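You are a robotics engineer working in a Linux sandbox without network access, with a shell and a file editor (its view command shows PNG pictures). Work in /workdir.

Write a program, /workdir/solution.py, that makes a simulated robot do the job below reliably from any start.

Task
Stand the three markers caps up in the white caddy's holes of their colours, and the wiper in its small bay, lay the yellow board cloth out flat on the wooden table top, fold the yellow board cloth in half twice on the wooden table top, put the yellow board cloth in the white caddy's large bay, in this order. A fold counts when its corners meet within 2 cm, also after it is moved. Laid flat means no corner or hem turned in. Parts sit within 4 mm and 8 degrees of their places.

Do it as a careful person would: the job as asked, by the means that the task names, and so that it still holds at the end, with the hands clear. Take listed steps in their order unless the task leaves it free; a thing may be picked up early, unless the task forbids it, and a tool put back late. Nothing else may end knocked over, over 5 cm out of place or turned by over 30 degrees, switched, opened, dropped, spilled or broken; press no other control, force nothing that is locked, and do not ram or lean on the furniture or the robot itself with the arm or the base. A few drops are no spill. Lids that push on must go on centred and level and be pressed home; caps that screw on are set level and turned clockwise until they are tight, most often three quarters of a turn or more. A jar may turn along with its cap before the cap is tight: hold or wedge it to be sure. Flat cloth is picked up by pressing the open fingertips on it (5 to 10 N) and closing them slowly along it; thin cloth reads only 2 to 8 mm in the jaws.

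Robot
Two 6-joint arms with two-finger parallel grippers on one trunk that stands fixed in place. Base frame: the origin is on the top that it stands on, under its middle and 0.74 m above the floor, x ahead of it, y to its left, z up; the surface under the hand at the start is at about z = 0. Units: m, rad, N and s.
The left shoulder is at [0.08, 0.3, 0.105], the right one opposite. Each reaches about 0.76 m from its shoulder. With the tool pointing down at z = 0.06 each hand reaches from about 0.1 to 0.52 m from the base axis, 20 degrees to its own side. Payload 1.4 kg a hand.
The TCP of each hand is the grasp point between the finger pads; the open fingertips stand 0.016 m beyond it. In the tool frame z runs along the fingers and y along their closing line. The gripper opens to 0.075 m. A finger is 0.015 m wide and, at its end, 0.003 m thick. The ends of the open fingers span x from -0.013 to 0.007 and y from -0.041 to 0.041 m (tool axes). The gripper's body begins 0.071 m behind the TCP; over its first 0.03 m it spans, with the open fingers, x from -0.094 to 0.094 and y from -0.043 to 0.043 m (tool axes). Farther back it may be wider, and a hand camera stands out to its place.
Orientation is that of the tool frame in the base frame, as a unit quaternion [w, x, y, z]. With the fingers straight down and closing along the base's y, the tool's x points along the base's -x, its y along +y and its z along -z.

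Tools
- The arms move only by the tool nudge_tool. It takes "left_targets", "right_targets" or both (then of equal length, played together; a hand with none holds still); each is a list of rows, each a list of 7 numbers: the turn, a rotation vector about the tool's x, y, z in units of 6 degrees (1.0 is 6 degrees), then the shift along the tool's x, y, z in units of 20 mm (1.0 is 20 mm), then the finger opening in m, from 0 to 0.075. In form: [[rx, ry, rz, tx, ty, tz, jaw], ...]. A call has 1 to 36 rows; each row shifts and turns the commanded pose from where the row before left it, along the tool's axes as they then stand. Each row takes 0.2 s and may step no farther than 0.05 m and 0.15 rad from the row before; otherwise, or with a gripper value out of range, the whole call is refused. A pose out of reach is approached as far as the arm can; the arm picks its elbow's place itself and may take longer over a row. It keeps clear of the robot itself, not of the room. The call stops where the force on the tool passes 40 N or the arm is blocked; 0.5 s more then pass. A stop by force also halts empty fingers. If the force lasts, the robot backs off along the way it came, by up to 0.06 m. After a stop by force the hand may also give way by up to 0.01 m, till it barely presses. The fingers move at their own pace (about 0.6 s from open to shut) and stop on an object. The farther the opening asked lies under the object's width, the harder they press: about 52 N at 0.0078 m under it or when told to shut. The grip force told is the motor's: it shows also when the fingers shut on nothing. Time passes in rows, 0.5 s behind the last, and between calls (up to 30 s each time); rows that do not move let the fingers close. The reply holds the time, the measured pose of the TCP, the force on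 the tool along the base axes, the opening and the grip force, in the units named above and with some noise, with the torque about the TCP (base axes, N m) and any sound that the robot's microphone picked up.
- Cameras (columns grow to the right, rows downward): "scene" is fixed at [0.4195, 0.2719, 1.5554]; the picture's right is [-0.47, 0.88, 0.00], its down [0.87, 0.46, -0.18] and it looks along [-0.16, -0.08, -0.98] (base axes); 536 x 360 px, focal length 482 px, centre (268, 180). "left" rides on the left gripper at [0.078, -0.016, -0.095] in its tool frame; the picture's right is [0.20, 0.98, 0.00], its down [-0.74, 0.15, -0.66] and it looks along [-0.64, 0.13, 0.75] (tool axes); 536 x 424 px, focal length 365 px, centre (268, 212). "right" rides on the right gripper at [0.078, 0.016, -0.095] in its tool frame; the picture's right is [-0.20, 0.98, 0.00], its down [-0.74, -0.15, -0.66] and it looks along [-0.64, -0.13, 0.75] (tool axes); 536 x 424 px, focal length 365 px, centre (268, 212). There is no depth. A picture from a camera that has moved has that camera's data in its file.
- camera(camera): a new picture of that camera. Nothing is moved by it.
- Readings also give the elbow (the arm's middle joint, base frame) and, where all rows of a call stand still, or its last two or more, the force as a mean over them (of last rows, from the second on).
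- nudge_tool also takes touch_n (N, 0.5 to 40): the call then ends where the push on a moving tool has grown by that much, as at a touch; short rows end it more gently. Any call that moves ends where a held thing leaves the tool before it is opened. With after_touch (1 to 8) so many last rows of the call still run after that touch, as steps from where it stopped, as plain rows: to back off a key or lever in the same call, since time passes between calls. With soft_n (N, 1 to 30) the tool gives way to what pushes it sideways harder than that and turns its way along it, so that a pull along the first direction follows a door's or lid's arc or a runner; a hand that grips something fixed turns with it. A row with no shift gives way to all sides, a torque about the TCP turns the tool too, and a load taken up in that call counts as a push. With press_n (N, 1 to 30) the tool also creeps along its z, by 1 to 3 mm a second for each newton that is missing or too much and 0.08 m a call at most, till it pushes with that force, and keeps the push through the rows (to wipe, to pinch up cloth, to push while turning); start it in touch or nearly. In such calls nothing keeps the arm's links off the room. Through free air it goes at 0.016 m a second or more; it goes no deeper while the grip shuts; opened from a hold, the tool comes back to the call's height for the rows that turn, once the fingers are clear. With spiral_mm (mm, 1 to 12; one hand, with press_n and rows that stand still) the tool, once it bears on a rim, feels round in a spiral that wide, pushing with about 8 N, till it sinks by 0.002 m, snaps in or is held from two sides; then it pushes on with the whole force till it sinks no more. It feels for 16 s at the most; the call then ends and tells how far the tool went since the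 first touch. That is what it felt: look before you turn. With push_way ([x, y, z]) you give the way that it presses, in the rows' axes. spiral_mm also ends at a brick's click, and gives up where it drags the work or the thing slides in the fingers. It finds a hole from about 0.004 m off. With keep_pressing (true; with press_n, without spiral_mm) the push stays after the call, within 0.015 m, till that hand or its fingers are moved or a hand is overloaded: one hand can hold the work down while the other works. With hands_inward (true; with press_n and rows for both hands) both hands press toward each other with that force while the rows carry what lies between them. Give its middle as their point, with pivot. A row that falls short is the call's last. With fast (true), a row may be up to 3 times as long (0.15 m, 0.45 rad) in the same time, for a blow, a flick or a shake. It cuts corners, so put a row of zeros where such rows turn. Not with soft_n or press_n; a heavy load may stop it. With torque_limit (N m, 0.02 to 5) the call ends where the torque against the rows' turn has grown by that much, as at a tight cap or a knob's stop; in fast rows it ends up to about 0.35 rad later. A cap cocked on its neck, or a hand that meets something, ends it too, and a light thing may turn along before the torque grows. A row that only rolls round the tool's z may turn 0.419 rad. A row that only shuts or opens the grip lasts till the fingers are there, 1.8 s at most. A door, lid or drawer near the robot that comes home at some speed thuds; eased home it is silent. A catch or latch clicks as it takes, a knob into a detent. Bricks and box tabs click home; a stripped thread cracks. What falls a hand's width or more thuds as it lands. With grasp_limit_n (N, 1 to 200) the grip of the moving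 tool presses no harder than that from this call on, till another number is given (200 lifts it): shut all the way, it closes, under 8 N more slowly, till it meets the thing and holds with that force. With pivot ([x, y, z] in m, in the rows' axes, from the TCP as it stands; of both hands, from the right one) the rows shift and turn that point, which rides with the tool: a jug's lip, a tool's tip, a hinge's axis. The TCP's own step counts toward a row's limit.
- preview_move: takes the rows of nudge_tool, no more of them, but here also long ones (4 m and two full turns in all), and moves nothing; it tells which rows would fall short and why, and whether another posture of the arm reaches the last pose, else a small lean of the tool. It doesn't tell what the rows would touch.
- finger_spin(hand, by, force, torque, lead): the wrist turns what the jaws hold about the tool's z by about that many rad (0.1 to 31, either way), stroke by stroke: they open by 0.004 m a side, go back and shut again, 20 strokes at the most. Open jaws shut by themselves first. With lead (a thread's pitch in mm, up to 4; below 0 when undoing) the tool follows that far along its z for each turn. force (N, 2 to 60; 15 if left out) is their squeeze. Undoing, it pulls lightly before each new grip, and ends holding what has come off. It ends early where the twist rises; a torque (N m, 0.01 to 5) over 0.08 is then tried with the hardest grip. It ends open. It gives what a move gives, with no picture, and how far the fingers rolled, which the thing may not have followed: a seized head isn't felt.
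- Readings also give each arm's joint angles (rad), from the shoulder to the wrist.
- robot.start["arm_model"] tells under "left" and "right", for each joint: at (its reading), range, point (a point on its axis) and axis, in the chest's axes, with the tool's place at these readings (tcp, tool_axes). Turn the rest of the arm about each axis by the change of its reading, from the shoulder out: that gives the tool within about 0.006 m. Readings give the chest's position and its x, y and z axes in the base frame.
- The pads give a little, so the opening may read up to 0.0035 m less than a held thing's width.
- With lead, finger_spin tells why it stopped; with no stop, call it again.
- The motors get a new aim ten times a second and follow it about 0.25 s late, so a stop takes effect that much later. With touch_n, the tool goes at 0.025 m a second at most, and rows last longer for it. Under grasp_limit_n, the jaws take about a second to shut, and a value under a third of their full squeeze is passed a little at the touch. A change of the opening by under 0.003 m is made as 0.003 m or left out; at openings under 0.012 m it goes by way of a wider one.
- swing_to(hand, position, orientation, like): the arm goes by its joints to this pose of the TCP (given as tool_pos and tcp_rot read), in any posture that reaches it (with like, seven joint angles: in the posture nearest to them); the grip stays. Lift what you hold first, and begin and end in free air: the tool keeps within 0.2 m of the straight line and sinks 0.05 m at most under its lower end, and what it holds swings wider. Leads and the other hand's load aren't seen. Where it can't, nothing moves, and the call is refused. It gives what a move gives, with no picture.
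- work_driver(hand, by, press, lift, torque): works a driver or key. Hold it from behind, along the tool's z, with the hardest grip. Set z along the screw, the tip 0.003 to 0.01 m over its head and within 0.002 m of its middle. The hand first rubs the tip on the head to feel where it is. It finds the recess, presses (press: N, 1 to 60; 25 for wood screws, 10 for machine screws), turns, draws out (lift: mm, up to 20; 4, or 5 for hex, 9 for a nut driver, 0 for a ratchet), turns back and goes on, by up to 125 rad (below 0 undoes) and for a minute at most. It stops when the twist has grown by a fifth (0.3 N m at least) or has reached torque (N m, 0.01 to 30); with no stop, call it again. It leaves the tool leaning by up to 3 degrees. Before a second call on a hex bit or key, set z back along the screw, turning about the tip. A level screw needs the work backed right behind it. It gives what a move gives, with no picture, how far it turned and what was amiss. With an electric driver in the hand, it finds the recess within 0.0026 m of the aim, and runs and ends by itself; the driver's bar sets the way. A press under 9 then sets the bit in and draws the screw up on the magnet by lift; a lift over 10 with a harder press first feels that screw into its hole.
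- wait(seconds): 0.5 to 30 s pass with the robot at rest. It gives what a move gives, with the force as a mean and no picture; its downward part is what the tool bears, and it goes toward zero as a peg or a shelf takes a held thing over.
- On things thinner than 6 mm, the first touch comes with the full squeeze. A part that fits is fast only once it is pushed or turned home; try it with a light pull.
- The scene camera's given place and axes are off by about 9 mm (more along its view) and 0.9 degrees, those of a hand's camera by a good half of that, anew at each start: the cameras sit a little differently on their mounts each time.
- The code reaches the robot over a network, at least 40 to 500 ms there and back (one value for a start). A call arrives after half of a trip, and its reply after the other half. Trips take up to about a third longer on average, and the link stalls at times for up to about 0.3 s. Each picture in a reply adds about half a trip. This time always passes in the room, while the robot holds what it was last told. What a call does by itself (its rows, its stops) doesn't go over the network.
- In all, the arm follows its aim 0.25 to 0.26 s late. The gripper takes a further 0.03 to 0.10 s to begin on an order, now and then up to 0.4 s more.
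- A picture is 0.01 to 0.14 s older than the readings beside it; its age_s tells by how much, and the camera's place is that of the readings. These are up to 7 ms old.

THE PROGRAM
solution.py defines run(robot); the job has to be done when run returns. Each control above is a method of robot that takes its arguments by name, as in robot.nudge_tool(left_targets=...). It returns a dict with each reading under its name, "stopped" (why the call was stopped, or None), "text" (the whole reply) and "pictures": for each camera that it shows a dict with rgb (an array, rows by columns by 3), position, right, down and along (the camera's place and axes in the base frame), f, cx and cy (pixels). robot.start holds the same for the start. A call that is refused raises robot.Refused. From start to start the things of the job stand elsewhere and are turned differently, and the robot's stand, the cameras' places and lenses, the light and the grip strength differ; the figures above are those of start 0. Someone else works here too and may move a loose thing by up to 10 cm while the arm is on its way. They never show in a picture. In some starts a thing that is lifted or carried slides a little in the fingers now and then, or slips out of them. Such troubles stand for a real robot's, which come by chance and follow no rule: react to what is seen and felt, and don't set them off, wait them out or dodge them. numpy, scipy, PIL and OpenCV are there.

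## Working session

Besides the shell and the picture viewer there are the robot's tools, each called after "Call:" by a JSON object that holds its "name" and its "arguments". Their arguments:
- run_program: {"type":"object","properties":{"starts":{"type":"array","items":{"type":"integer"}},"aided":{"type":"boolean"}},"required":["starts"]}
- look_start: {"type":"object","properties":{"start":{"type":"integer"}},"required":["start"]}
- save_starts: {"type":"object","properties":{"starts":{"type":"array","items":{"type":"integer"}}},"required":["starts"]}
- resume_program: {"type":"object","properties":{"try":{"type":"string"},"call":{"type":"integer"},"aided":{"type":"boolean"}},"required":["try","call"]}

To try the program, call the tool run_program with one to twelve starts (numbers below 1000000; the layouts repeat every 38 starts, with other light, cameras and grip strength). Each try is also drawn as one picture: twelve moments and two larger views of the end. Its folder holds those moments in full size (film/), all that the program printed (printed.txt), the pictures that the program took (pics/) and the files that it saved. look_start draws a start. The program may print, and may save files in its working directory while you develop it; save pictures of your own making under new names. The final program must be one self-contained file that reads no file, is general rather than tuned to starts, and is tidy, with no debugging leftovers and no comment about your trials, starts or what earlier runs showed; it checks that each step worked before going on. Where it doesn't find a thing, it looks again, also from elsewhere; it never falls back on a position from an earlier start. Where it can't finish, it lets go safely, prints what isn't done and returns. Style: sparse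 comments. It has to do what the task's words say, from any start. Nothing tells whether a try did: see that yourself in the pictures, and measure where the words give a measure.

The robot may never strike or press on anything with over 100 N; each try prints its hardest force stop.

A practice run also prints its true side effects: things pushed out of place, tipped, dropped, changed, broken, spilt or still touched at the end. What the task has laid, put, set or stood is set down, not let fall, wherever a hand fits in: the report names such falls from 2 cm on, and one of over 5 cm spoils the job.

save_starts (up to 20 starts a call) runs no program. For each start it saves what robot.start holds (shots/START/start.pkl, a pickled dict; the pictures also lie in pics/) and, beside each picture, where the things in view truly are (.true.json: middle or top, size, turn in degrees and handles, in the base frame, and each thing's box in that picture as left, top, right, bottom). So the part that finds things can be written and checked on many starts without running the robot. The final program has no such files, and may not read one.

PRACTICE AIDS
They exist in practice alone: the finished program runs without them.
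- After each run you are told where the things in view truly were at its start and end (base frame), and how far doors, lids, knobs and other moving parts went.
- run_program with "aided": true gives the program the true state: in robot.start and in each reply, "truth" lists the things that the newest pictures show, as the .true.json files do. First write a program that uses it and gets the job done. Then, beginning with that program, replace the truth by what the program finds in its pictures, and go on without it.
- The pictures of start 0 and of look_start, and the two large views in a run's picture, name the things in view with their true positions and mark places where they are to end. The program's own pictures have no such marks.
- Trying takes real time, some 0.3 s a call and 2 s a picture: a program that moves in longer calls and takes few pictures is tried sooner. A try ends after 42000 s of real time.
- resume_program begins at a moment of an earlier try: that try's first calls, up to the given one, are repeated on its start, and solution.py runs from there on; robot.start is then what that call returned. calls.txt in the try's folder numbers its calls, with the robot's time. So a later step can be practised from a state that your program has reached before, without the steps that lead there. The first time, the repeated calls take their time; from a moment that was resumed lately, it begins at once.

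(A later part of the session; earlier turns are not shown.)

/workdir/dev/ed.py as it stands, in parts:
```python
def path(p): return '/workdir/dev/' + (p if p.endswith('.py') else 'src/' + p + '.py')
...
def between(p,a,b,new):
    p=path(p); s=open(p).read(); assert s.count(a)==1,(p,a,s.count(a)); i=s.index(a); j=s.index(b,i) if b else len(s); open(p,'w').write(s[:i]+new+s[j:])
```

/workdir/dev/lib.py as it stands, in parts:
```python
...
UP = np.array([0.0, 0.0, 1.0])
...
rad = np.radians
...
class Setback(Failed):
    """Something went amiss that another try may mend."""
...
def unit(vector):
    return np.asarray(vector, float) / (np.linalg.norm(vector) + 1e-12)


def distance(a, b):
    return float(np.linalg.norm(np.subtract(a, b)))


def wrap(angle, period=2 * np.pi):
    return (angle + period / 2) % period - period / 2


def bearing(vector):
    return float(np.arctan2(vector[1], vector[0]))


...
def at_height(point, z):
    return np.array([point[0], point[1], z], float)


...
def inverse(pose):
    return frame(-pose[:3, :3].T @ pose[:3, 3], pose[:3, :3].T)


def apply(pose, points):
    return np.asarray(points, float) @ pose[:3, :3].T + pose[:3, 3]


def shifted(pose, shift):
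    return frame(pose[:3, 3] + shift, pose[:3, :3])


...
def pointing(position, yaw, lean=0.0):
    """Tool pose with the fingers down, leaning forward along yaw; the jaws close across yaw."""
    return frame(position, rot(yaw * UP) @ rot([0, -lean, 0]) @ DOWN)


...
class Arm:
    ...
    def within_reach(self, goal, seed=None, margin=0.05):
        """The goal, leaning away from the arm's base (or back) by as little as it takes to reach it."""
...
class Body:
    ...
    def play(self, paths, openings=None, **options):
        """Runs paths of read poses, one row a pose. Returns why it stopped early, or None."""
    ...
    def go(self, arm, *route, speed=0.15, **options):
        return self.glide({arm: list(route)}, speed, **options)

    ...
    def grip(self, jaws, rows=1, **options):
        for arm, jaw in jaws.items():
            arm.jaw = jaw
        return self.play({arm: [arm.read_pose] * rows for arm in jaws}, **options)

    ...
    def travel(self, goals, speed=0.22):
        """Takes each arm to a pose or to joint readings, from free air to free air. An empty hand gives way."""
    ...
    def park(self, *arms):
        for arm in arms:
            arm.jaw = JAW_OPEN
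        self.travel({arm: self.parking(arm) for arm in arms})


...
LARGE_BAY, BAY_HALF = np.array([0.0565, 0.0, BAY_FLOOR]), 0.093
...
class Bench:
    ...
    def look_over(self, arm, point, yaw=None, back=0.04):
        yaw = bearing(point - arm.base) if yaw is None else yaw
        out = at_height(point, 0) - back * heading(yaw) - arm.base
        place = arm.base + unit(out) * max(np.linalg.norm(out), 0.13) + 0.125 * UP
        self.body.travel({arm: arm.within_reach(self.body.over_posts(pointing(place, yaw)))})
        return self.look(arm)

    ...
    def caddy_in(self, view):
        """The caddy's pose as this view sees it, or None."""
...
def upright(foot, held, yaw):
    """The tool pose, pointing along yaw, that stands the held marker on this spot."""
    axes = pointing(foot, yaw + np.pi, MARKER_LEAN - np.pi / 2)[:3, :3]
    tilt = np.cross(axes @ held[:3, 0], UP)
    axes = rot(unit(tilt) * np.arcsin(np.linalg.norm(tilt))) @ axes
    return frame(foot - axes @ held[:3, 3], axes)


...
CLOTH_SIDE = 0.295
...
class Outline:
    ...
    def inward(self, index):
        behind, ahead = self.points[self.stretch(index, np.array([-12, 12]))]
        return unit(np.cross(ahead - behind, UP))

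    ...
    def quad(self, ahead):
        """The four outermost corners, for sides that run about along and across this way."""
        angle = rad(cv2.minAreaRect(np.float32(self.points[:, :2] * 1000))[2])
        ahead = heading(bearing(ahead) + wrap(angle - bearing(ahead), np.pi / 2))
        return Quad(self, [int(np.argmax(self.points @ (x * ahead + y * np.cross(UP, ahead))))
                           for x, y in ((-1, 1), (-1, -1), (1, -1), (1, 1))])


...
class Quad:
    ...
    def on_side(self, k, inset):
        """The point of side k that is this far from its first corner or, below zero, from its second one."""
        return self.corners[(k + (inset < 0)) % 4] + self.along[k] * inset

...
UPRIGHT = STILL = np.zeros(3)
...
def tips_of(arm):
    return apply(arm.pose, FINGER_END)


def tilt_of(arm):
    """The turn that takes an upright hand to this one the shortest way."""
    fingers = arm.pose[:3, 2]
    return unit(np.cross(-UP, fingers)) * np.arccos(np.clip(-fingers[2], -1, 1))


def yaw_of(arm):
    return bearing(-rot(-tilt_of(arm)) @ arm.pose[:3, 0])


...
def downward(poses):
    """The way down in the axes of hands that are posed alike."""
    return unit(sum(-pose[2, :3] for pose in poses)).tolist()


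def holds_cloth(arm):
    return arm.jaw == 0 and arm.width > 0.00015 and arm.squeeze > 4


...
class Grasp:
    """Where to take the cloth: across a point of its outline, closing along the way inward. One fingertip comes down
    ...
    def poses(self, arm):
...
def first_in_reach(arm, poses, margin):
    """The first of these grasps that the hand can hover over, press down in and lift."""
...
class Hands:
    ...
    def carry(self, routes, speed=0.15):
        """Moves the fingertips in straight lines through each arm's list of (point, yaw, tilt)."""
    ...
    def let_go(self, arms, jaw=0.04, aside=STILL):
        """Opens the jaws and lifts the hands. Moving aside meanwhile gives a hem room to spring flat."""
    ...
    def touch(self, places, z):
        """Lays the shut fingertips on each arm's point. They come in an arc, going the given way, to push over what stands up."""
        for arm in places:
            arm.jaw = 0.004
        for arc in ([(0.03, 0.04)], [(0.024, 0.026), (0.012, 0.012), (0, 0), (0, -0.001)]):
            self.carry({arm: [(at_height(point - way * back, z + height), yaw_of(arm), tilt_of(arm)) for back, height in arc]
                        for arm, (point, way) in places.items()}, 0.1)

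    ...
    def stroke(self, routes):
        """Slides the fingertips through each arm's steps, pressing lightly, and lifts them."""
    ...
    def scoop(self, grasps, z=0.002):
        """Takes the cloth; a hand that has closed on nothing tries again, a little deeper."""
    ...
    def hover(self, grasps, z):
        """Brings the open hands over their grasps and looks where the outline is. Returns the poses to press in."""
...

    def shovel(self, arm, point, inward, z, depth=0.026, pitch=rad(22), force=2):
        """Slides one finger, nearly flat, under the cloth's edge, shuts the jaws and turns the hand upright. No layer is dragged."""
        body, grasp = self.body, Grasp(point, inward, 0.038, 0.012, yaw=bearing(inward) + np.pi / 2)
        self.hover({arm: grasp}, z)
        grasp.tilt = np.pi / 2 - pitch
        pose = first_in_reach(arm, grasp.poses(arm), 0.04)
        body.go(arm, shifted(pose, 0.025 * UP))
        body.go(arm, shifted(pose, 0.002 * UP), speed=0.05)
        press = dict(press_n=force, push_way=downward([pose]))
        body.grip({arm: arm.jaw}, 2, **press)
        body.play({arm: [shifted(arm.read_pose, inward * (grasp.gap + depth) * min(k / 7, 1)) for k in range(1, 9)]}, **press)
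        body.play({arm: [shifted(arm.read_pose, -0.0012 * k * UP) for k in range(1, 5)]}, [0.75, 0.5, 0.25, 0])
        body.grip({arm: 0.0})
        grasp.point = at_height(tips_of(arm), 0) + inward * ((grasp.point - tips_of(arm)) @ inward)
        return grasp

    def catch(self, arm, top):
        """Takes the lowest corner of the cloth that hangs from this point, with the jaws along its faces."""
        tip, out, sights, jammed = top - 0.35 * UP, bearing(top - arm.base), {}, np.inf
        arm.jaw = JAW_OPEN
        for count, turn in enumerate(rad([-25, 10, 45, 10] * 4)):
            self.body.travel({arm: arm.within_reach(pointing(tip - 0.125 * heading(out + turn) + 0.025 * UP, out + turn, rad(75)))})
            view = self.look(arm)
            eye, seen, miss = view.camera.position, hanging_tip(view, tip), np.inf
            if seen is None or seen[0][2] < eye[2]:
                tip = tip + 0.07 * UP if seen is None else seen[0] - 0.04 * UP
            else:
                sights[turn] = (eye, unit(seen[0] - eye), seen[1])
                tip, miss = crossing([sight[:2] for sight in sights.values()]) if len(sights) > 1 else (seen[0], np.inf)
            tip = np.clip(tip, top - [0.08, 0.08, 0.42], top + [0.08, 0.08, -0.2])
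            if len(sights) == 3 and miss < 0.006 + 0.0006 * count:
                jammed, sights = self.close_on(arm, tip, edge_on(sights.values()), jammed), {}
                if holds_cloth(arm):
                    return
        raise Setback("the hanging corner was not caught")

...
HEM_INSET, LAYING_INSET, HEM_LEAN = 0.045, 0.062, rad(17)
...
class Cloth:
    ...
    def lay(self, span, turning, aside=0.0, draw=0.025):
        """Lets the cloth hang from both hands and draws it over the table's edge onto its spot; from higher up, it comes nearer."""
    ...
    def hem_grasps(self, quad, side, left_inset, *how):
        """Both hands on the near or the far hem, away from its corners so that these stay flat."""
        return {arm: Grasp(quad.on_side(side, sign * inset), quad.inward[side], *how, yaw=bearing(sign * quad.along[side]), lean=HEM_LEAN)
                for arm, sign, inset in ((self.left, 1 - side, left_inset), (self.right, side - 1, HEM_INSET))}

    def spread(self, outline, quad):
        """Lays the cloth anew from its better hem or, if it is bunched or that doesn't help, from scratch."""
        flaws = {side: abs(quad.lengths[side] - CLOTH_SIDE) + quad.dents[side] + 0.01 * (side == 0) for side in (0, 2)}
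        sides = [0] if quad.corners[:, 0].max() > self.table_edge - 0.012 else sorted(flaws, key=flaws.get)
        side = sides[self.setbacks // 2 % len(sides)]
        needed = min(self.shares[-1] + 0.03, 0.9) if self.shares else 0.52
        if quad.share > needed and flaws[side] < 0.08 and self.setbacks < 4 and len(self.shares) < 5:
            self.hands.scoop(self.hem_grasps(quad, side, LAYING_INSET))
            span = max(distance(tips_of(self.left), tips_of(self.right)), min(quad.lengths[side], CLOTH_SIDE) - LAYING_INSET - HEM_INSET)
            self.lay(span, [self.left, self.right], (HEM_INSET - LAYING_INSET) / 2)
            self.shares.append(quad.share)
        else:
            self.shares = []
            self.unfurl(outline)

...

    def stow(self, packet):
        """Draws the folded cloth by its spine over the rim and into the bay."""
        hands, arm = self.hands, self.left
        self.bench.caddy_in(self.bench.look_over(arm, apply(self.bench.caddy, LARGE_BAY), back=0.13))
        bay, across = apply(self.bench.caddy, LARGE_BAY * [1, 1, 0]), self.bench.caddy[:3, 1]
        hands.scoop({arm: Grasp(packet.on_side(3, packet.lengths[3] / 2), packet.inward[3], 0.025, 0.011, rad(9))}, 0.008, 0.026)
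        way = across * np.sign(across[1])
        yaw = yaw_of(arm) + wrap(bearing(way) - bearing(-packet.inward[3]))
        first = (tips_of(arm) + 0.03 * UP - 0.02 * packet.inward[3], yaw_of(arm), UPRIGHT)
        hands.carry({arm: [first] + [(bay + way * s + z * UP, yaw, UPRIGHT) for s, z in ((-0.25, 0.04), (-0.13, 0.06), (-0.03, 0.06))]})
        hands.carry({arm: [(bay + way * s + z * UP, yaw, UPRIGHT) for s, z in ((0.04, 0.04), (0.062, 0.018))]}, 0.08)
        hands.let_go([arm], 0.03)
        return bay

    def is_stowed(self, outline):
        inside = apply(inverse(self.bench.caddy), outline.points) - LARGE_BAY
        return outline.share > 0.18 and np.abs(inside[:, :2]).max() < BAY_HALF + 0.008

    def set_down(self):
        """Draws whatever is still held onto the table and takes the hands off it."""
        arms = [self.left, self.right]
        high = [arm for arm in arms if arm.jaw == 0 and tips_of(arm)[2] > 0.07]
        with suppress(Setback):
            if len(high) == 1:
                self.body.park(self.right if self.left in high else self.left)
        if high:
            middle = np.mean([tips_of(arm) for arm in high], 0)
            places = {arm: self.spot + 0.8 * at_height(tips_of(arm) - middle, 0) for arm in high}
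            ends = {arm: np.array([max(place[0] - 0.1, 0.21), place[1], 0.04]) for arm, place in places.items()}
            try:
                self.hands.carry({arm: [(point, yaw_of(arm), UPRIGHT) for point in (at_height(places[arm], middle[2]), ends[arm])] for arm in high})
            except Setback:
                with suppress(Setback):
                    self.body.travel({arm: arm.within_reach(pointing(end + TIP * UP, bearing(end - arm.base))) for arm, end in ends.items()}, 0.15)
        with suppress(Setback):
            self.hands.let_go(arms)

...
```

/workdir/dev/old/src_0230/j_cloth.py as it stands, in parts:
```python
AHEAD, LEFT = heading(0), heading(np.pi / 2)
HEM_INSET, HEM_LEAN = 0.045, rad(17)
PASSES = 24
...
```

View /workdir/view/a.png

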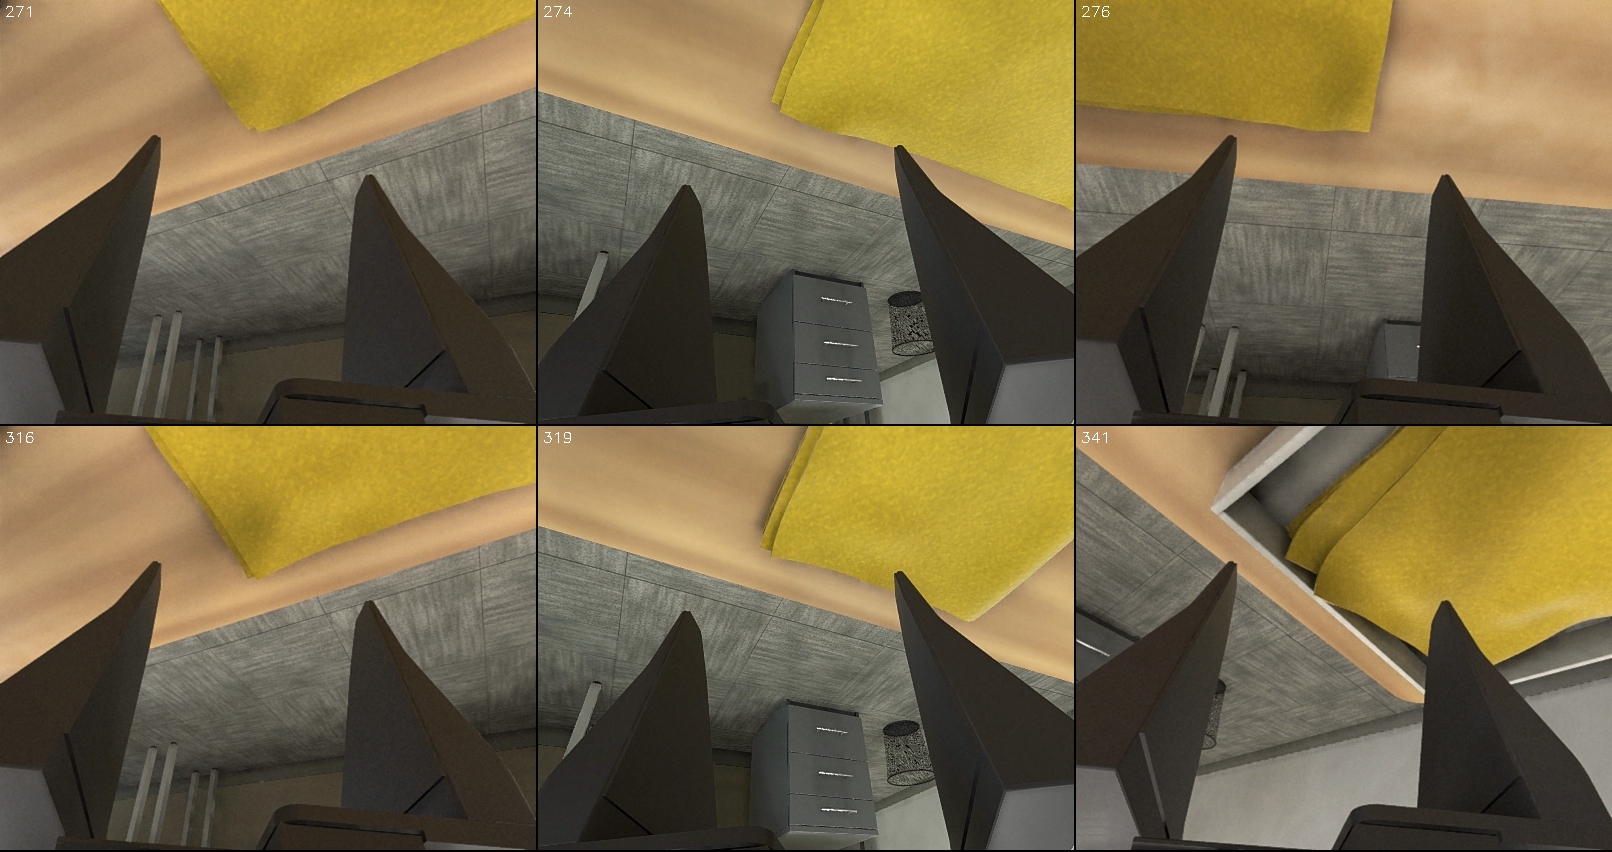

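```bash
cd /workdir && cat dev/ed.py dev/mock.py dev/build.sh && cat dev/src/f_bench.py | sed -n 1,110p && diff dev/old/src_1720/j_cloth.py dev/src/j_cloth.py | head -120
```

```text
def path(p): return '/workdir/dev/' + (p if p.endswith('.py') else 'src/' + p + '.py')
def sub(p,a,b):
    p=path(p); s=open(p).read(); assert s.count(a)==1,(p,a,s.count(a)); open(p,'w').write(s.replace(a,b))
def between(p,a,b,new):
    p=path(p); s=open(p).read(); assert s.count(a)==1,(p,a,s.count(a)); i=s.index(a); j=s.index(b,i) if b else len(s); open(p,'w').write(s[:i]+new+s[j:])
# mock robot: kinematics + a drawn yellow polygon; smoke-tests solution.py (debug build). usage: python3 dev/mock.py
import sys,pickle,os,numpy as np; os.makedirs('/tmp/mock',exist_ok=True); os.chdir('/tmp/mock'); sys.path.insert(0,'/workdir')
import solution as M; from solution import *
START=pickle.load(open('/workdir/runs/058_start47/start.pkl','rb'))
class Robot:
    class Refused(Exception): pass
    def __init__(s):
        s.start=START; s.arms={n:Arm(n,START) for n in ('left','right')}; s.clock=1.; s.poly=np.array(square_at(np.array([.335,.11,0]))); s.corners=s.poly.copy(); s.hang=None
    def reply(s):
        r=dict(clock=s.clock,stopped=None,text='',truth=[dict(name='cloth',own_corners=s.corners.tolist(),lies_open=1,top_z=0)])
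        for n,a in s.arms.items():
            q=Rotation.from_matrix(a.read_pose[:3,:3]).as_quat(); r.update({n+'_tool_pos':a.read_pose[:3,3].tolist(),n+'_tcp_rot':[q[3],*q[:3]],n+'_joint angles':np.insert(a.joints,2,0).tolist(),n+'_width':max(a.jaw,.002),n+'_grasp_force':30*(a.jaw==0),n+'_wrist_force':[0,0,0]})
        return r
    def preview_move(s,**k): return dict(text='ok')
    def wait(s,**k): return s.reply()
    def nudge_tool(s,**k):
        for n,a in s.arms.items():
            P=a.read_pose
            for row in k.get(n+'_targets',[]):
                row=np.array(row); assert np.linalg.norm(row[3:6])*.02<=.0501 and np.linalg.norm(row[:3])*rad(6)<=.1501 and 0<=row[6]<=.075,row
                P=P@twist(np.r_[row[:3]*rad(6),row[3:6]*.02]); q=a.solve(P,a.joints,margin=-.05)
                if q is None: print('no IK',n,P[:3,3])
                else: a.joints=q
                a.jaw=row[6]; s.clock+=.2/len([x for x in k if 'targets' in x])
            a.read_pose=a.forward(a.joints)
        s.clock+=.7; return s.reply()
    def camera(s,camera):
        p=dict(START['pictures'][camera]); P=given_pose(p) if camera=='scene' else s.arms[camera].read_pose@s.arms[camera].given_mount
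        p.update(position=P[:3,3],right=P[:3,0],down=P[:3,1],along=P[:3,2]); cam=Camera(P,p)
        pts=cam.on_plane(np.dstack(np.indices(p['rgb'].shape[:2])[::-1]),0.002); img=np.zeros(p['rgb'].shape,np.uint8); img[:]=(178,150,109)
        img[pts[...,0]>.5]=(90,90,95); inside=np.ones(img.shape[:2],bool)
        for a,b in zip(s.poly,np.roll(s.poly,-1,0)): inside&=(pts-a)@np.cross(UP,b-a)>0
        img[inside]=(226,200,85); p['rgb']=img; s.clock+=.3
        return dict(s.reply(),pictures={camera:p})
robot=Robot(); bench=Bench(robot); bench.casts={n:np.zeros(3) for n in ('left','right','scene')}; bench.caddy=flat_frame(.303,.665,0); bench.hole_colours=COLOURS
Bench.caddy_in=lambda s,v:None
def then(name,poly,corners):
    f=getattr(Cloth,name)
    def g(s,*a):
        r=f(s,*a); robot.poly=np.array(poly); robot.corners=np.array(corners,float); print(name,'done at',int(robot.clock)); return r
    setattr(Cloth,name,g)
c=np.array([.335,.11,0]); A=square_at(c)
then('fold_once',square_at(c+AHEAD*.074,.148),[A[3]+[.012,.004,.002],A[2]+[-.01,0,.002],A[2],A[3]])
then('fold_again',square_at(c+AHEAD*.074-LEFT*.074,.148,.148),[A[2]]*4)
then('stow',square_at(np.array([.36,.665,0]),.148,.148),[[.43,.6,0]]*4)
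if hasattr(Outline,'cover'): Outline.cover=(lambda f: lambda s,*a: f(s,*a)*0)(Outline.cover)
M.PASSES=7; M.CAP=1400
cloth=Cloth(bench); cloth.put_away(); print('ok',robot.clock)
#!/bin/bash
cd /workdir
cat dev/src/*.py > dev/lib.py
if [ -n "$1" ]; then cat dev/lib.py "${@/#/dev/}" > solution.py; else cp dev/lib.py solution.py; fi
python3 -m py_compile solution.py


# Joint readings from which each hand's camera sees the caddy; the first joint counts from the caddy's bearing.
CADDY_POSTURES = {
    "left": [[0.73, -0.28, 2.33, 0.67, 2.73, -1.47], [0.47, 0.12, 1.74, 1.36, 2.15, -0.2], [-0.19, 0.3, 1.36, 1.33, 1.48, -1.36],
             [-0.17, 0.5, 1.17, 1.39, 1.71, 0.68], [-0.88, 0.28, 1.67, 1.16, 0.63, 0.23], [-0.83, -0.28, 1.95, 0.83, 1.03, 1.76]],
    "right": [[-0.06, 0.61, 0.97, 0.6, 2.06, -1.83], [-0.27, 0.55, 1.16, 0.51, 1.42, -1.84], [-0.25, 0.5, 1.45, -0.07, 1.54, -1.91],
              [-0.34, 0.85, 1.15, -0.04, 0.47, 1.53]]}


class Bench:
    """Finds the things on the table."""

    def __init__(self, robot):
        self.body = Body(robot)
        self.left, self.right = self.body.left, self.body.right
        self.casts, self.views = {}, []
        self.caddy, self.hole_colours = None, None

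    def look(self, arm=None):
        name = "scene" if arm is None else arm.side
        picture = self.body.call("camera", camera=name)["pictures"][name]
        if name not in self.casts:
            self.casts[name] = colour_cast([View(picture, arm)])
        view = View(picture, arm, self.casts[name])
        self.views = [view] + self.views[:9]
        return view

    def look_over(self, arm, point, yaw=None, back=0.04):
        yaw = bearing(point - arm.base) if yaw is None else yaw
        out = at_height(point, 0) - back * heading(yaw) - arm.base
        place = arm.base + unit(out) * max(np.linalg.norm(out), 0.13) + 0.125 * UP
        self.body.travel({arm: arm.within_reach(self.body.over_posts(pointing(place, yaw)))})
        return self.look(arm)

    def search(self, name, spot, colours):
        """What spot finds in the newest views or in new ones of the whole table. Patches of its colours are looked at first."""
        arm, views, visited = self.left, list(self.views), [UP]
        places = [arm.base + reach * heading(rad(angle))
                  for reach, angles in ((0.3, (-15, 20, 55, -50, 85)), (0.18, (70, 10, -50)), (0.4, (-55, -25, 5, 35, 65))) for angle in angles]
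        for _ in range(24):
            for view in views:
                found = spot(view)
                if found is not None:
                    return found
            clues = [blob.centre for view in views for colour in colours for blob in view.blobs(colour, 0.012, 2.5e-4, 6e-3)]
            places = [clue for clue in clues if 0.12 < distance(clue, arm.base) < 0.5 and clue[1] > 0 and not self.is_placed(clue)] + places
            places = [place for place in places if min(distance(place, other) for other in visited) > 0.035]
            if not places:
                break
            visited.append(places[0])
            arm.jaw = JAW_OPEN
            views = [self.look_over(arm, places[0], back=0.075), self.look()]
        raise Failed(f"the {name} was not found")

    def is_placed(self, point):
        return self.caddy is not None and on_holes(self.caddy, point)

    def survey(self):
        """Finds the caddy and calibrates both arms on it."""
        for _ in range(3):
            self.body.park(self.right)
            self.views = []
            first = self.look_over(self.left, self.left.base + 0.3 * heading(rad(-35)))
            self.look()
            rough, self.hole_colours = self.search("caddy", rough_caddy, ["green"])
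            calibration = Calibration([self.left, self.right], rough)
            views = self.circle_caddy(calibration, first)
            views += self.circle_caddy(calibration, self.look_over(self.right, self.right.base + 0.42 * heading(rad(65))))
            self.body.park(self.right)
            calibration.solve()
            calibration.sightings, calibration.rings = [], []
            for view in views:
                calibration.add_edges(view)
            if np.sum(calibration.solve() < 2.5) >= len(views) - 1:
                self.caddy = calibration.caddy
                return
        raise Failed("the caddy could not be measured")

    def circle_caddy(self, calibration, first):
        arm, views = first.arm, []
        calibration.add_fingers(first)
        calibration.solve()
        for posture in CADDY_POSTURES[arm.side]:
            self.body.travel({arm: posture + np.eye(6)[0] * bearing(calibration.caddy[:3, 3] - arm.base) * arm.axes[0, 2]})
            views.append(self.look(arm))
            calibration.add_fingers(views[-1])
            calibration.add_rings(views[-1], self.hole_colours)
            calibration.solve()
            calibration.add_edges(views[-1], search=len(views) < 3)
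        return views

    def caddy_in(self, view):
        """The caddy's pose as this view sees it, or None."""
        view = view.without("orange").without("yellow")
        fit = fit_caddy(view, self.caddy, spread=CALIBRATED)
        if fit.share < 0.55:
            guess = caddy_at_rings(view, self.caddy, self.hole_colours)
            others = [fit_caddy(view, guess, spread=CALIBRATED), fit_caddy(view, guess, search=True)]
            fit = max(zip([fit] + others, (0.05, 0.05, -0.1)), key=lambda pair: pair[0].share + pair[1])[0]
        if fit.share < 0.42 or fit.count < 30:
            return None
        if distance(fit.pose[:3, 3], self.caddy[:3, 3]) > 0.008:
            old, self.caddy = self.caddy, flat_frame(*fit.pose[:2, 3], bearing(fit.pose[:3, 0]))
            self.body.posts = [apply(self.caddy @ inverse(old), post) for post in self.body.posts]
        return fit.pose
4c4
< HEM_INSET, HEM_LEAN, OVERHANG = 0.045, rad(17), 0.017
---
> HEM_INSET, LAYING_INSET, HEM_LEAN = 0.045, 0.062, rad(17)
79c79
<         self.lay(min(distance(tips_of(left), tips_of(right)) + 0.01, CLOTH_SIDE - 0.07), [left], 0.015, 0.09)
---
>         self.lay(min(distance(tips_of(left), tips_of(right)) + 0.045, CLOTH_SIDE - 0.07), [left], 0.015, 0.09)
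81c81
<     def hem_grasps(self, quad, side, *how):
---
>     def hem_grasps(self, quad, side, left_inset, *how):
83,84c83,84
<         return {arm: Grasp(quad.on_side(side, sign * HEM_INSET), quad.inward[side], *how, yaw=bearing(sign * quad.along[side]), lean=HEM_LEAN)
<                 for arm, sign in ((self.left, 1 - side), (self.right, side - 1))}
---
>         return {arm: Grasp(quad.on_side(side, sign * inset), quad.inward[side], *how, yaw=bearing(sign * quad.along[side]), lean=HEM_LEAN)
>                 for arm, sign, inset in ((self.left, 1 - side, left_inset), (self.right, side - 1, HEM_INSET))}
89c89,90
<         side = sorted(flaws, key=flaws.get)[self.setbacks // 2 % 2]
---
>         sides = [0] if quad.corners[:, 0].max() > self.table_edge - 0.012 else sorted(flaws, key=flaws.get)
>         side = sides[self.setbacks // 2 % len(sides)]
91,94c92,95
<         if quad.share > needed and flaws[side] < 0.07 and self.setbacks < 4 and len(self.shares) < 5:
<             self.hands.scoop(self.hem_grasps(quad, side))
<             self.lay(max(distance(tips_of(self.left), tips_of(self.right)), min(quad.lengths[side], CLOTH_SIDE) - 2 * HEM_INSET),
<                      [self.left, self.right])
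---
>         if quad.share > needed and flaws[side] < 0.08 and self.setbacks < 4 and len(self.shares) < 5:
>             self.hands.scoop(self.hem_grasps(quad, side, LAYING_INSET))
>             span = max(distance(tips_of(self.left), tips_of(self.right)), min(quad.lengths[side], CLOTH_SIDE) - LAYING_INSET - HEM_INSET)
>             self.lay(span, [self.left, self.right], (HEM_INSET - LAYING_INSET) / 2)
100,102c101,102
<     def flatten(self, corners, way, z):
<         """Presses flat the marks that the fingers have left in a hem, then its corners. Each arm has a corner and the way out to it."""
<         self.hands.pat({arm: (corner - HEM_INSET * out - 0.011 * way, way) for arm, (corner, out) in corners.items()}, z)
---
>     def stretch(self, corners, way, z, pulls=None):
>         """Pats down the corners of a hem, pulls it along if asked, and strokes it out to them. Each arm has a corner and the way out to it."""
103a104,105
>         self.hands.touch({arm: (corner - 0.06 * out - 0.014 * way, way) for arm, (corner, out) in corners.items()}, z)
>         self.hands.stroke({arm: [pulls[arm] if pulls else STILL, 0.058 * out] for arm, (_, out) in corners.items()})
106c108,109
<         grasps = self.hem_grasps(quad, 0)
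---
>         """Pulls the open cloth square onto its spot and smooths its near hem."""
>         grasps, skew = self.hem_grasps(quad, 0, HEM_INSET), bearing(quad.inward[0] - quad.inward[2])
109,112c112,121
<         self.flatten({self.left: (quad.corners[0], -quad.along[0]), self.right: (quad.corners[1], quad.along[0])}, -quad.inward[0], 0.002)
< 
<     def fold_over(self, quad, side, grasps, z, peak):
<         """Lays this side on the opposite one. The hem comes to lie beyond the fingertips, which stop short by that."""
---
>         points = np.array([grasp.point for grasp in grasps.values()])
>         pulls = self.spot + (points - quad.corners.mean(0)) @ rot(skew * UP) - points
>         pulls[:, 0] = np.maximum(pulls[:, 0] - max(pulls[:, 0].max(), 0), np.minimum(0.178 - points[:, 0], 0))
>         pulls[:, 1] = np.clip(pulls[:, 1].mean(), -0.015, 0.015)
>         self.stretch({self.left: (quad.corners[0], -quad.along[0]), self.right: (quad.corners[1], quad.along[0])},
>                      -quad.inward[0], 0.002, dict(zip(grasps, pulls)))
> 
>     def fold_over(self, quad, side, grasps, z, peak, overhang, follow=0.0):
>         """Lays this side on the opposite one. The hem comes to lie beyond the fingertips, which stop short by that.
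>         Returns the way that it went and, for each arm, the corner and the way out to it."""
114c123
<         hands.scoop(grasps, z)
---
>         hands.scoop(grasps, z, follow)
121c130
<             ends = {arm: corners[arm] + along * insets[arm] - way * OVERHANG for arm in grasps}
---
>             ends = {arm: corners[arm] + along * insets[arm] - way * overhang[0] - outs[arm] * overhang[1] for arm in grasps}
126c135
<         if len(grasps) == 1 and Outline([hands.look()], z).cover(quad, side, 0.055) > 0.15:
---
>         if len(grasps) == 1 and Outline([hands.look()], z).cover(quad, side, 0.055) > 0.08:
134c143
<         self.flatten({arm: (corners[arm], outs[arm]) for arm in grasps}, way, 2 * z)
---
>         return {arm: (corners[arm], outs[arm]) for arm in grasps}, way
139c148
<         self.fold_over(quad, 0, self.hem_grasps(quad, 0, 0.016, 0.009), 0.002, 0.1)
---
>         self.stretch(*self.fold_over(quad, 0, self.hem_grasps(quad, 0, HEM_INSET, 0.016, 0.009), 0.002, 0.08, (0.015, 0)), 0.004)
144c153,156
<         self.fold_over(strip, 3, {self.left: Grasp(strip.on_side(3, 0.068), strip.inward[3], 0.023, tilt=rad(4.7))}, 0.004, 0.045)
---
>         grasp = Grasp(strip.on_side(3, 0.068), strip.inward[3], 0.023, tilt=rad(4.7))
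>         corners, way = self.fold_over(strip, 3, {self.left: grasp}, 0.004, 0.04, (0.009, 0.003))
>         for inset, approach in ((HEM_INSET, 0), (0.011, 1)):
>             self.hands.pat({arm: (corner - inset * out - 0.011 * way, unit(way + approach * out)) for arm, (corner, out) in corners.items()}, 0.008)
151c163
<         hands.scoop({arm: Grasp(packet.on_side(3, packet.lengths[3] / 2), packet.inward[3], 0.025, 0.011, rad(9))}, 0.008, 0.01)
---
>         hands.scoop({arm: Grasp(packet.on_side(3, packet.lengths[3] / 2), packet.inward[3], 0.025, 0.011, rad(9))}, 0.008, 0.026)
156c168
<         hands.carry({arm: [(bay + way * s + z * UP, yaw, UPRIGHT) for s, z in ((0.035, 0.04), (0.059, 0.018))]}, 0.08)
---
>         hands.carry({arm: [(bay + way * s + z * UP, yaw, UPRIGHT) for s, z in ((0.04, 0.04), (0.062, 0.018))]}, 0.08)
```

```bash
cd /workdir && cat > /tmp/e1.py <<'EOF'
import sys; sys.path.insert(0,'/workdir/dev'); from ed import *
J='j_cloth'
sub(J,'HEM_INSET, LAYING_INSET, HEM_LEAN = 0.045, 0.062, rad(17)','HEM_INSET, HEM_LEAN = 0.045, rad(17)')
sub(J,'tips_of(right)) + 0.045, CLOTH_SIDE - 0.07)','tips_of(right)) + 0.01, CLOTH_SIDE - 0.07)')
between(J,'    def hem_grasps(','    def spread(','''    def hem_grasps(self, quad, side, *how):
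        """Both hands on the near or the far hem, away from its corners so that these stay flat."""
        return {arm: Grasp(quad.on_side(side, sign * HEM_INSET), quad.inward[side], *how, yaw=bearing(sign * quad.along[side]), lean=HEM_LEAN)
                for arm, sign in ((self.left, 1 - side), (self.right, side - 1))}

''')
sub(J,'''            self.hands.scoop(self.hem_grasps(quad, side, LAYING_INSET))
            span = max(distance(tips_of(self.left), tips_of(self.right)), min(quad.lengths[side], CLOTH_SIDE) - LAYING_INSET - HEM_INSET)
            self.lay(span, [self.left, self.right], (HEM_INSET - LAYING_INSET) / 2)
''','''            self.hands.scoop(self.hem_grasps(quad, side))
            span = max(distance(tips_of(self.left), tips_of(self.right)), min(quad.lengths[side], CLOTH_SIDE) - 2 * HEM_INSET)
            self.lay(span, [self.left, self.right])
''')
sub(J,'self.hem_grasps(quad, 0, HEM_INSET), bearing','self.hem_grasps(quad, 0), bearing')
sub(J,'self.hem_grasps(quad, 0, HEM_INSET, 0.016, 0.009)','self.hem_grasps(quad, 0, 0.016, 0.009)')
sub(J,'peak, overhang, follow=0.0):','peak, overhang):')
sub(J,'hands.scoop(grasps, z, follow)','hands.scoop(grasps, z)')
between(J,'    def stow(','    def set_down(','''    def stow(self, packet):
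        """Draws the folded cloth by its spine over the rim and into the bay."""
        hands, arm = self.hands, self.left
        self.body.park(self.right)
        self.bench.caddy_in(self.bench.look_over(arm, apply(self.bench.caddy, LARGE_BAY), back=0.13))
        bay, across = self.bay(), self.bench.caddy[:3, 1]
        hands.shovel(arm, packet.on_side(3, packet.lengths[3] / 2), packet.inward[3], 0.006)
        way = across * np.sign(across[1])
        yaw = yaw_of(arm) + wrap(bearing(way) - bearing(-packet.inward[3]))
        first = (at_height(tips_of(arm), 0.045) - 0.02 * packet.inward[3], yaw_of(arm), UPRIGHT)
        hands.carry({arm: [first] + [(bay + way * s + z * UP, yaw, UPRIGHT) for s, z in ((-0.25, 0.04), (-0.13, 0.06), (-0.03, 0.06))]})
        hands.carry({arm: [(bay + way * s + z * UP, yaw, UPRIGHT) for s, z in ((0.016, 0.04), (0.038, 0.018))]}, 0.08)
        hands.let_go([arm], 0.03)

    def slide(self, middle, goal):
        """Draws the folded cloth along under one fingertip, which shifts no layer."""
        arm, way = self.left, unit(goal - middle)
        point = middle + 0.03 * way
        arm.jaw = 0.004
        self.body.travel({arm: arm.within_reach(pointing(point + 0.075 * UP, bearing(point - arm.base)), margin=0.1)})
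        self.hands.touch({arm: (point, STILL)}, 0.012)
        self.hands.stroke({arm: [goal - middle + 0.003 * way]})

    def bay(self):
        return at_height(apply(self.bench.caddy, LARGE_BAY), 0)

    def is_stowed(self, outline):
        inside = apply(inverse(self.bench.caddy), outline.points) - LARGE_BAY
        return outline.share > 0.18 and np.abs(inside[:, :2]).max() < BAY_HALF + 0.008

''')
H='i_hands'
between(H,'    def shovel(','    def catch(','''    def shovel(self, arm, point, inward, z):
        """Slides one finger, nearly flat, under a fold, shuts the jaws and turns the hand upright. No layer is dragged."""
        body, grasp = self.body, Grasp(point, inward, 0.038, 0.012, yaw=bearing(inward) + np.pi / 2)
        self.hover({arm: grasp}, z)
        grasp.tilt = rad(68)
        pose = first_in_reach(arm, grasp.poses(arm), 0.04)
        try:
            body.go(arm, shifted(pose, 0.025 * UP))
            body.go(arm, shifted(pose, 0.002 * UP), speed=0.05)
            press = dict(press_n=2, push_way=downward([pose]))
            body.grip({arm: arm.jaw}, 2, **press)
            body.play({arm: [shifted(arm.read_pose, inward * 0.038 * min(k / 7, 1)) for k in range(1, 9)]}, **press)
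            body.play({arm: [arm.read_pose] * 4}, [0.75, 0.5, 0.25, 0])
            body.grip({arm: 0.0})
            if not holds_cloth(arm) or arm.width < 0.0025:
                body.grip({arm: 0.02})
                body.go(arm, shifted(arm.pose, -0.045 * inward), speed=0.08)
                raise Setback("the finger did not get under the cloth")
        finally:
            self.carry({arm: [(at_height(tips_of(arm) - back * inward, 0.035), yaw_of(arm), tilt)
                              for back, tilt in ((0.01, tilt_of(arm)), (0.03, UPRIGHT))]})

''')
EOF
python3 /tmp/e1.py; grep -h "shovel\|REPORT\|VARIANT" runs/070*/log.txt runs/069*/log.txt | cut -c1-220; grep -n "LARGE_BAY\b.*=\|BAY_HALF.*=" dev/src/*.py; sed -n 1,120p dev/src/c_vision.py
```

```text
VARIANT pitch=22, open=50, depth=26, gap=12, press=2, sink=5, end=0.048, pin=75 19:40:13
REPORT before  330 FR 459 -19  1|NR   2   5  2 NL   3   0  9 FL   3   6 13 max 14 top 14
REPORT under   336 FR 459 -19  1|NR   2   5  2 NL   3  -1  9 FL   3   5 13 max 14 top 21
REPORT shut    339 FR 459 -19  1|NR   2   5  2 NL   3  -1  9 FL   3   5 13 max 14 top 29
REPORT upright 343 FR 457  24  1|NR   2   5  2 NL   2  -1  8 FL   3   5 13 max 14 top 66
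REPORT lowered 346 FR 436 619  6|NR   0   1  2 NL   2  -2 10 FL   0  -2 11 max 11 top 54
REPORT end     350 FR 436 619  6|NR   0   0  2 NL   1  -3 10 FL   0  -2 12 max 12 top 28
VARIANT pitch=22, open=50, depth=26, gap=12, press=2, sink=5, end=0.048 19:38:12
REPORT before  327 FR 459 -19  1|NR   2   5  2 NL   3   0  9 FL   3   6 13 max 14 top 14
REPORT under   332 FR 459 -19  1|NR   2   5  2 NL   3  -1  9 FL   3   5 13 max 14 top 21
REPORT shut    335 FR 459 -19  1|NR   2   5  2 NL   3  -1  9 FL   3   5 13 max 14 top 28
REPORT upright 337 FR 455  23  1|NR   2   5  2 NL   3  -1  8 FL   3   5 13 max 14 top 65
REPORT lowered 340 FR 435 619  6|NR   1   1  2 NL   2  -2 10 FL   1  -2 12 max 12 top 53
REPORT end     344 FR 435 619  6|NR   1   0  2 NL   2  -2 10 FL   1  -2 12 max 12 top 28
dev/src/d_things.py:5:LARGE_BAY, BAY_HALF = np.array([0.0565, 0.0, BAY_FLOOR]), 0.093
dev/src/j_cloth.py:162:        self.bench.caddy_in(self.bench.look_over(arm, apply(self.bench.caddy, LARGE_BAY), back=0.13))


WOOD = np.array([0.17, 0.0, -0.31])
COLOURS = ("red", "green", "blue")
FINGERTIP = np.array([0.0055, 0.0016, 0.0165])
FINGER_FACES = (
    [(0.006, 0, 0.017), (0.006, 0.0035, 0.017), (0.006, 0.0075, -0.01), (0.005, 0.026, -0.047), (0.008, 0.027, -0.085),
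     (0.008, 0, -0.085)],
    [(0.006, 0, 0.017), (-0.006, 0, 0.015), (-0.0215, 0, -0.002), (-0.043, 0, -0.038), (-0.045, 0, -0.07),
     (0.008, 0, -0.085)])


def sample(image, pixels, outside=0.0):
    flat = np.ascontiguousarray(pixels, np.float32).reshape(-1, pixels.shape[-2], 2)
    values = cv2.remap(image, flat, None, cv2.INTER_LINEAR, borderValue=(outside,) * 4)
    return values.reshape(pixels.shape[:-1] + image.shape[2:])


def finger_points(points, width, sign):
    return (np.array(points, float) + [0, width / 2, 0]) * [1, sign, 1]


class View:
    """A picture, the pose that it was taken from, and its colours relative to white."""

    def __init__(self, picture, arm=None, cast=None):
        self.picture, self.arm = picture, arm
        self.grey = cv2.GaussianBlur(picture["rgb"].astype(np.float32), (0, 0), 0.6)
        self.log = np.log(self.grey + 4) - np.float32(0 if cast is None else cast)
        self.clear = np.ones(self.grey.shape[:2], np.float32)
        self.measured = given_pose(picture) if arm is None else None
        if arm is not None:
            self.joints, self.width = arm.joints, arm.width
            self.read_pose = given_pose(picture) @ inverse(arm.given_mount)
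            self.mask_fingers()

    def mask_fingers(self):
        fingers = np.zeros(self.clear.shape, np.uint8)
        for sign in (-1, 1):
            for face in FINGER_FACES:
                outline = self.tool_camera.project(finger_points(face, self.width, sign))
                cv2.fillPoly(fingers, [np.round(outline).astype(np.int32)], 1)
        fingers[int(self.tool_camera.project([0.022, 0.0, -0.071])[1]):] = 1
        self.clear = np.float32(1 - cv2.dilate(fingers, np.ones((7, 7), np.uint8)))

    def hide(self, points, radius):
        """Marks as out of sight what lies behind balls around these points."""
        camera = self.camera
        for point in points:
            depth = (point - camera.position) @ camera.pose[:3, 2]
            if depth > radius + 0.005:
                cv2.circle(self.clear, np.round(camera.project(point)).astype(int).tolist(), int(radius * camera.f / depth), 0, -1)

    def without(self, colour):
        """This view with all that has the colour marked as out of sight."""
        view = copy(self)
        view.clear = self.clear * (cv2.dilate(self.likeness(colour), np.ones((9, 9), np.uint8)) < 0.5)
        return view

    @property
    def tool_camera(self):
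        return Camera(self.arm.mount, self.picture)

    @property
    def camera(self):
        if self.measured is not None:
            return Camera(self.measured, self.picture)
        return Camera(self.arm.correction(self.joints) @ self.read_pose @ self.arm.mount, self.picture)

    def likeness(self, colour):
        """From 0 to 1 for each pixel; 0.5 is the colour's border."""
        a, b = self.log[..., 0] - self.log[..., 1], self.log[..., 2] - self.log[..., 1]
        margin = {
            "red": lambda: np.minimum(a + 0.7 * b, a - b) - 0.3,
            "green": lambda: -a - np.maximum(b, 0) * 1.5 - 0.22,
            "blue": lambda: b - np.maximum(a, 0) - 0.25,
            "orange": lambda: np.minimum(a - 0.37, -b - 0.25),
            "yellow": lambda: -b - 1.2 * np.maximum(np.abs(a - 0.14) - 0.08, 0) - 0.55,
            "yellowish": lambda: np.minimum(2 * a - b - 0.4, -b - 0.2),
            "wood": lambda: 0.17 - np.hypot(a - WOOD[0], b - WOOD[2]),
            "white": lambda: 0.16 - np.hypot(a, b),
        }[colour]()
        return np.float32(np.clip(0.5 + 2.5 * margin, 0, 1))

    def blobs(self, colour, z, smallest, largest):
        """Outlines, on the plane at height z, of the patches of a colour with an area in this range."""
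        mask = np.uint8(self.likeness(colour) * self.clear > 0.5)
        mask = cv2.morphologyEx(mask, cv2.MORPH_CLOSE, np.ones((3, 3), np.uint8))
        camera, found = self.camera, []
        for contour in cv2.findContours(mask, cv2.RETR_EXTERNAL, cv2.CHAIN_APPROX_NONE)[0]:
            if len(contour) >= 6:
                blob = Blob(contour[:, 0], camera, z)
                blob.cut = bool(sample(self.clear, blob.pixels[:, None] + [[2, 0], [-2, 0], [0, 2], [0, -2]]).min() < 0.5)
                if smallest < blob.area < largest:
                    found.append(blob)
        return found


def find_fingertip(brightness, expected):
    """The pixel of the dark finger's tip near the expected one, or None."""
    x, y = np.round(expected).astype(int)
    if y < 50 or not 50 < x < brightness.shape[1] - 50:
        return None
    window = cv2.resize(brightness[y - 50:y + 70, x - 50:x + 50], None, fx=4, fy=4)
    dark, light = np.percentile(window, 3), np.median(window[:60])
    labels = ndimage.label(window < 0.6 * dark + 0.4 * light)[0]
    if light < 1.6 * dark or not labels[-1].any():
        return None
    rows, columns = np.nonzero(labels == np.bincount(labels[-1])[1:].argmax() + 1)
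    top = columns[rows < rows.min() + 12]
    if rows.min() < 8 or np.ptp(top) > 56 or np.ptp(columns[rows < rows.min() + 60]) > 110:
        return None
    return np.array([(top.mean() + 0.5) / 4 + x - 50.5, rows.min() / 4 + y - 50.5])


class Blob:
    def __init__(self, pixels, camera, z):
        self.pixels, self.cut = pixels, False
        self.outline = camera.on_plane(pixels, z)
        moments = cv2.moments(np.float32(self.outline[:, :2] * 1000))
```

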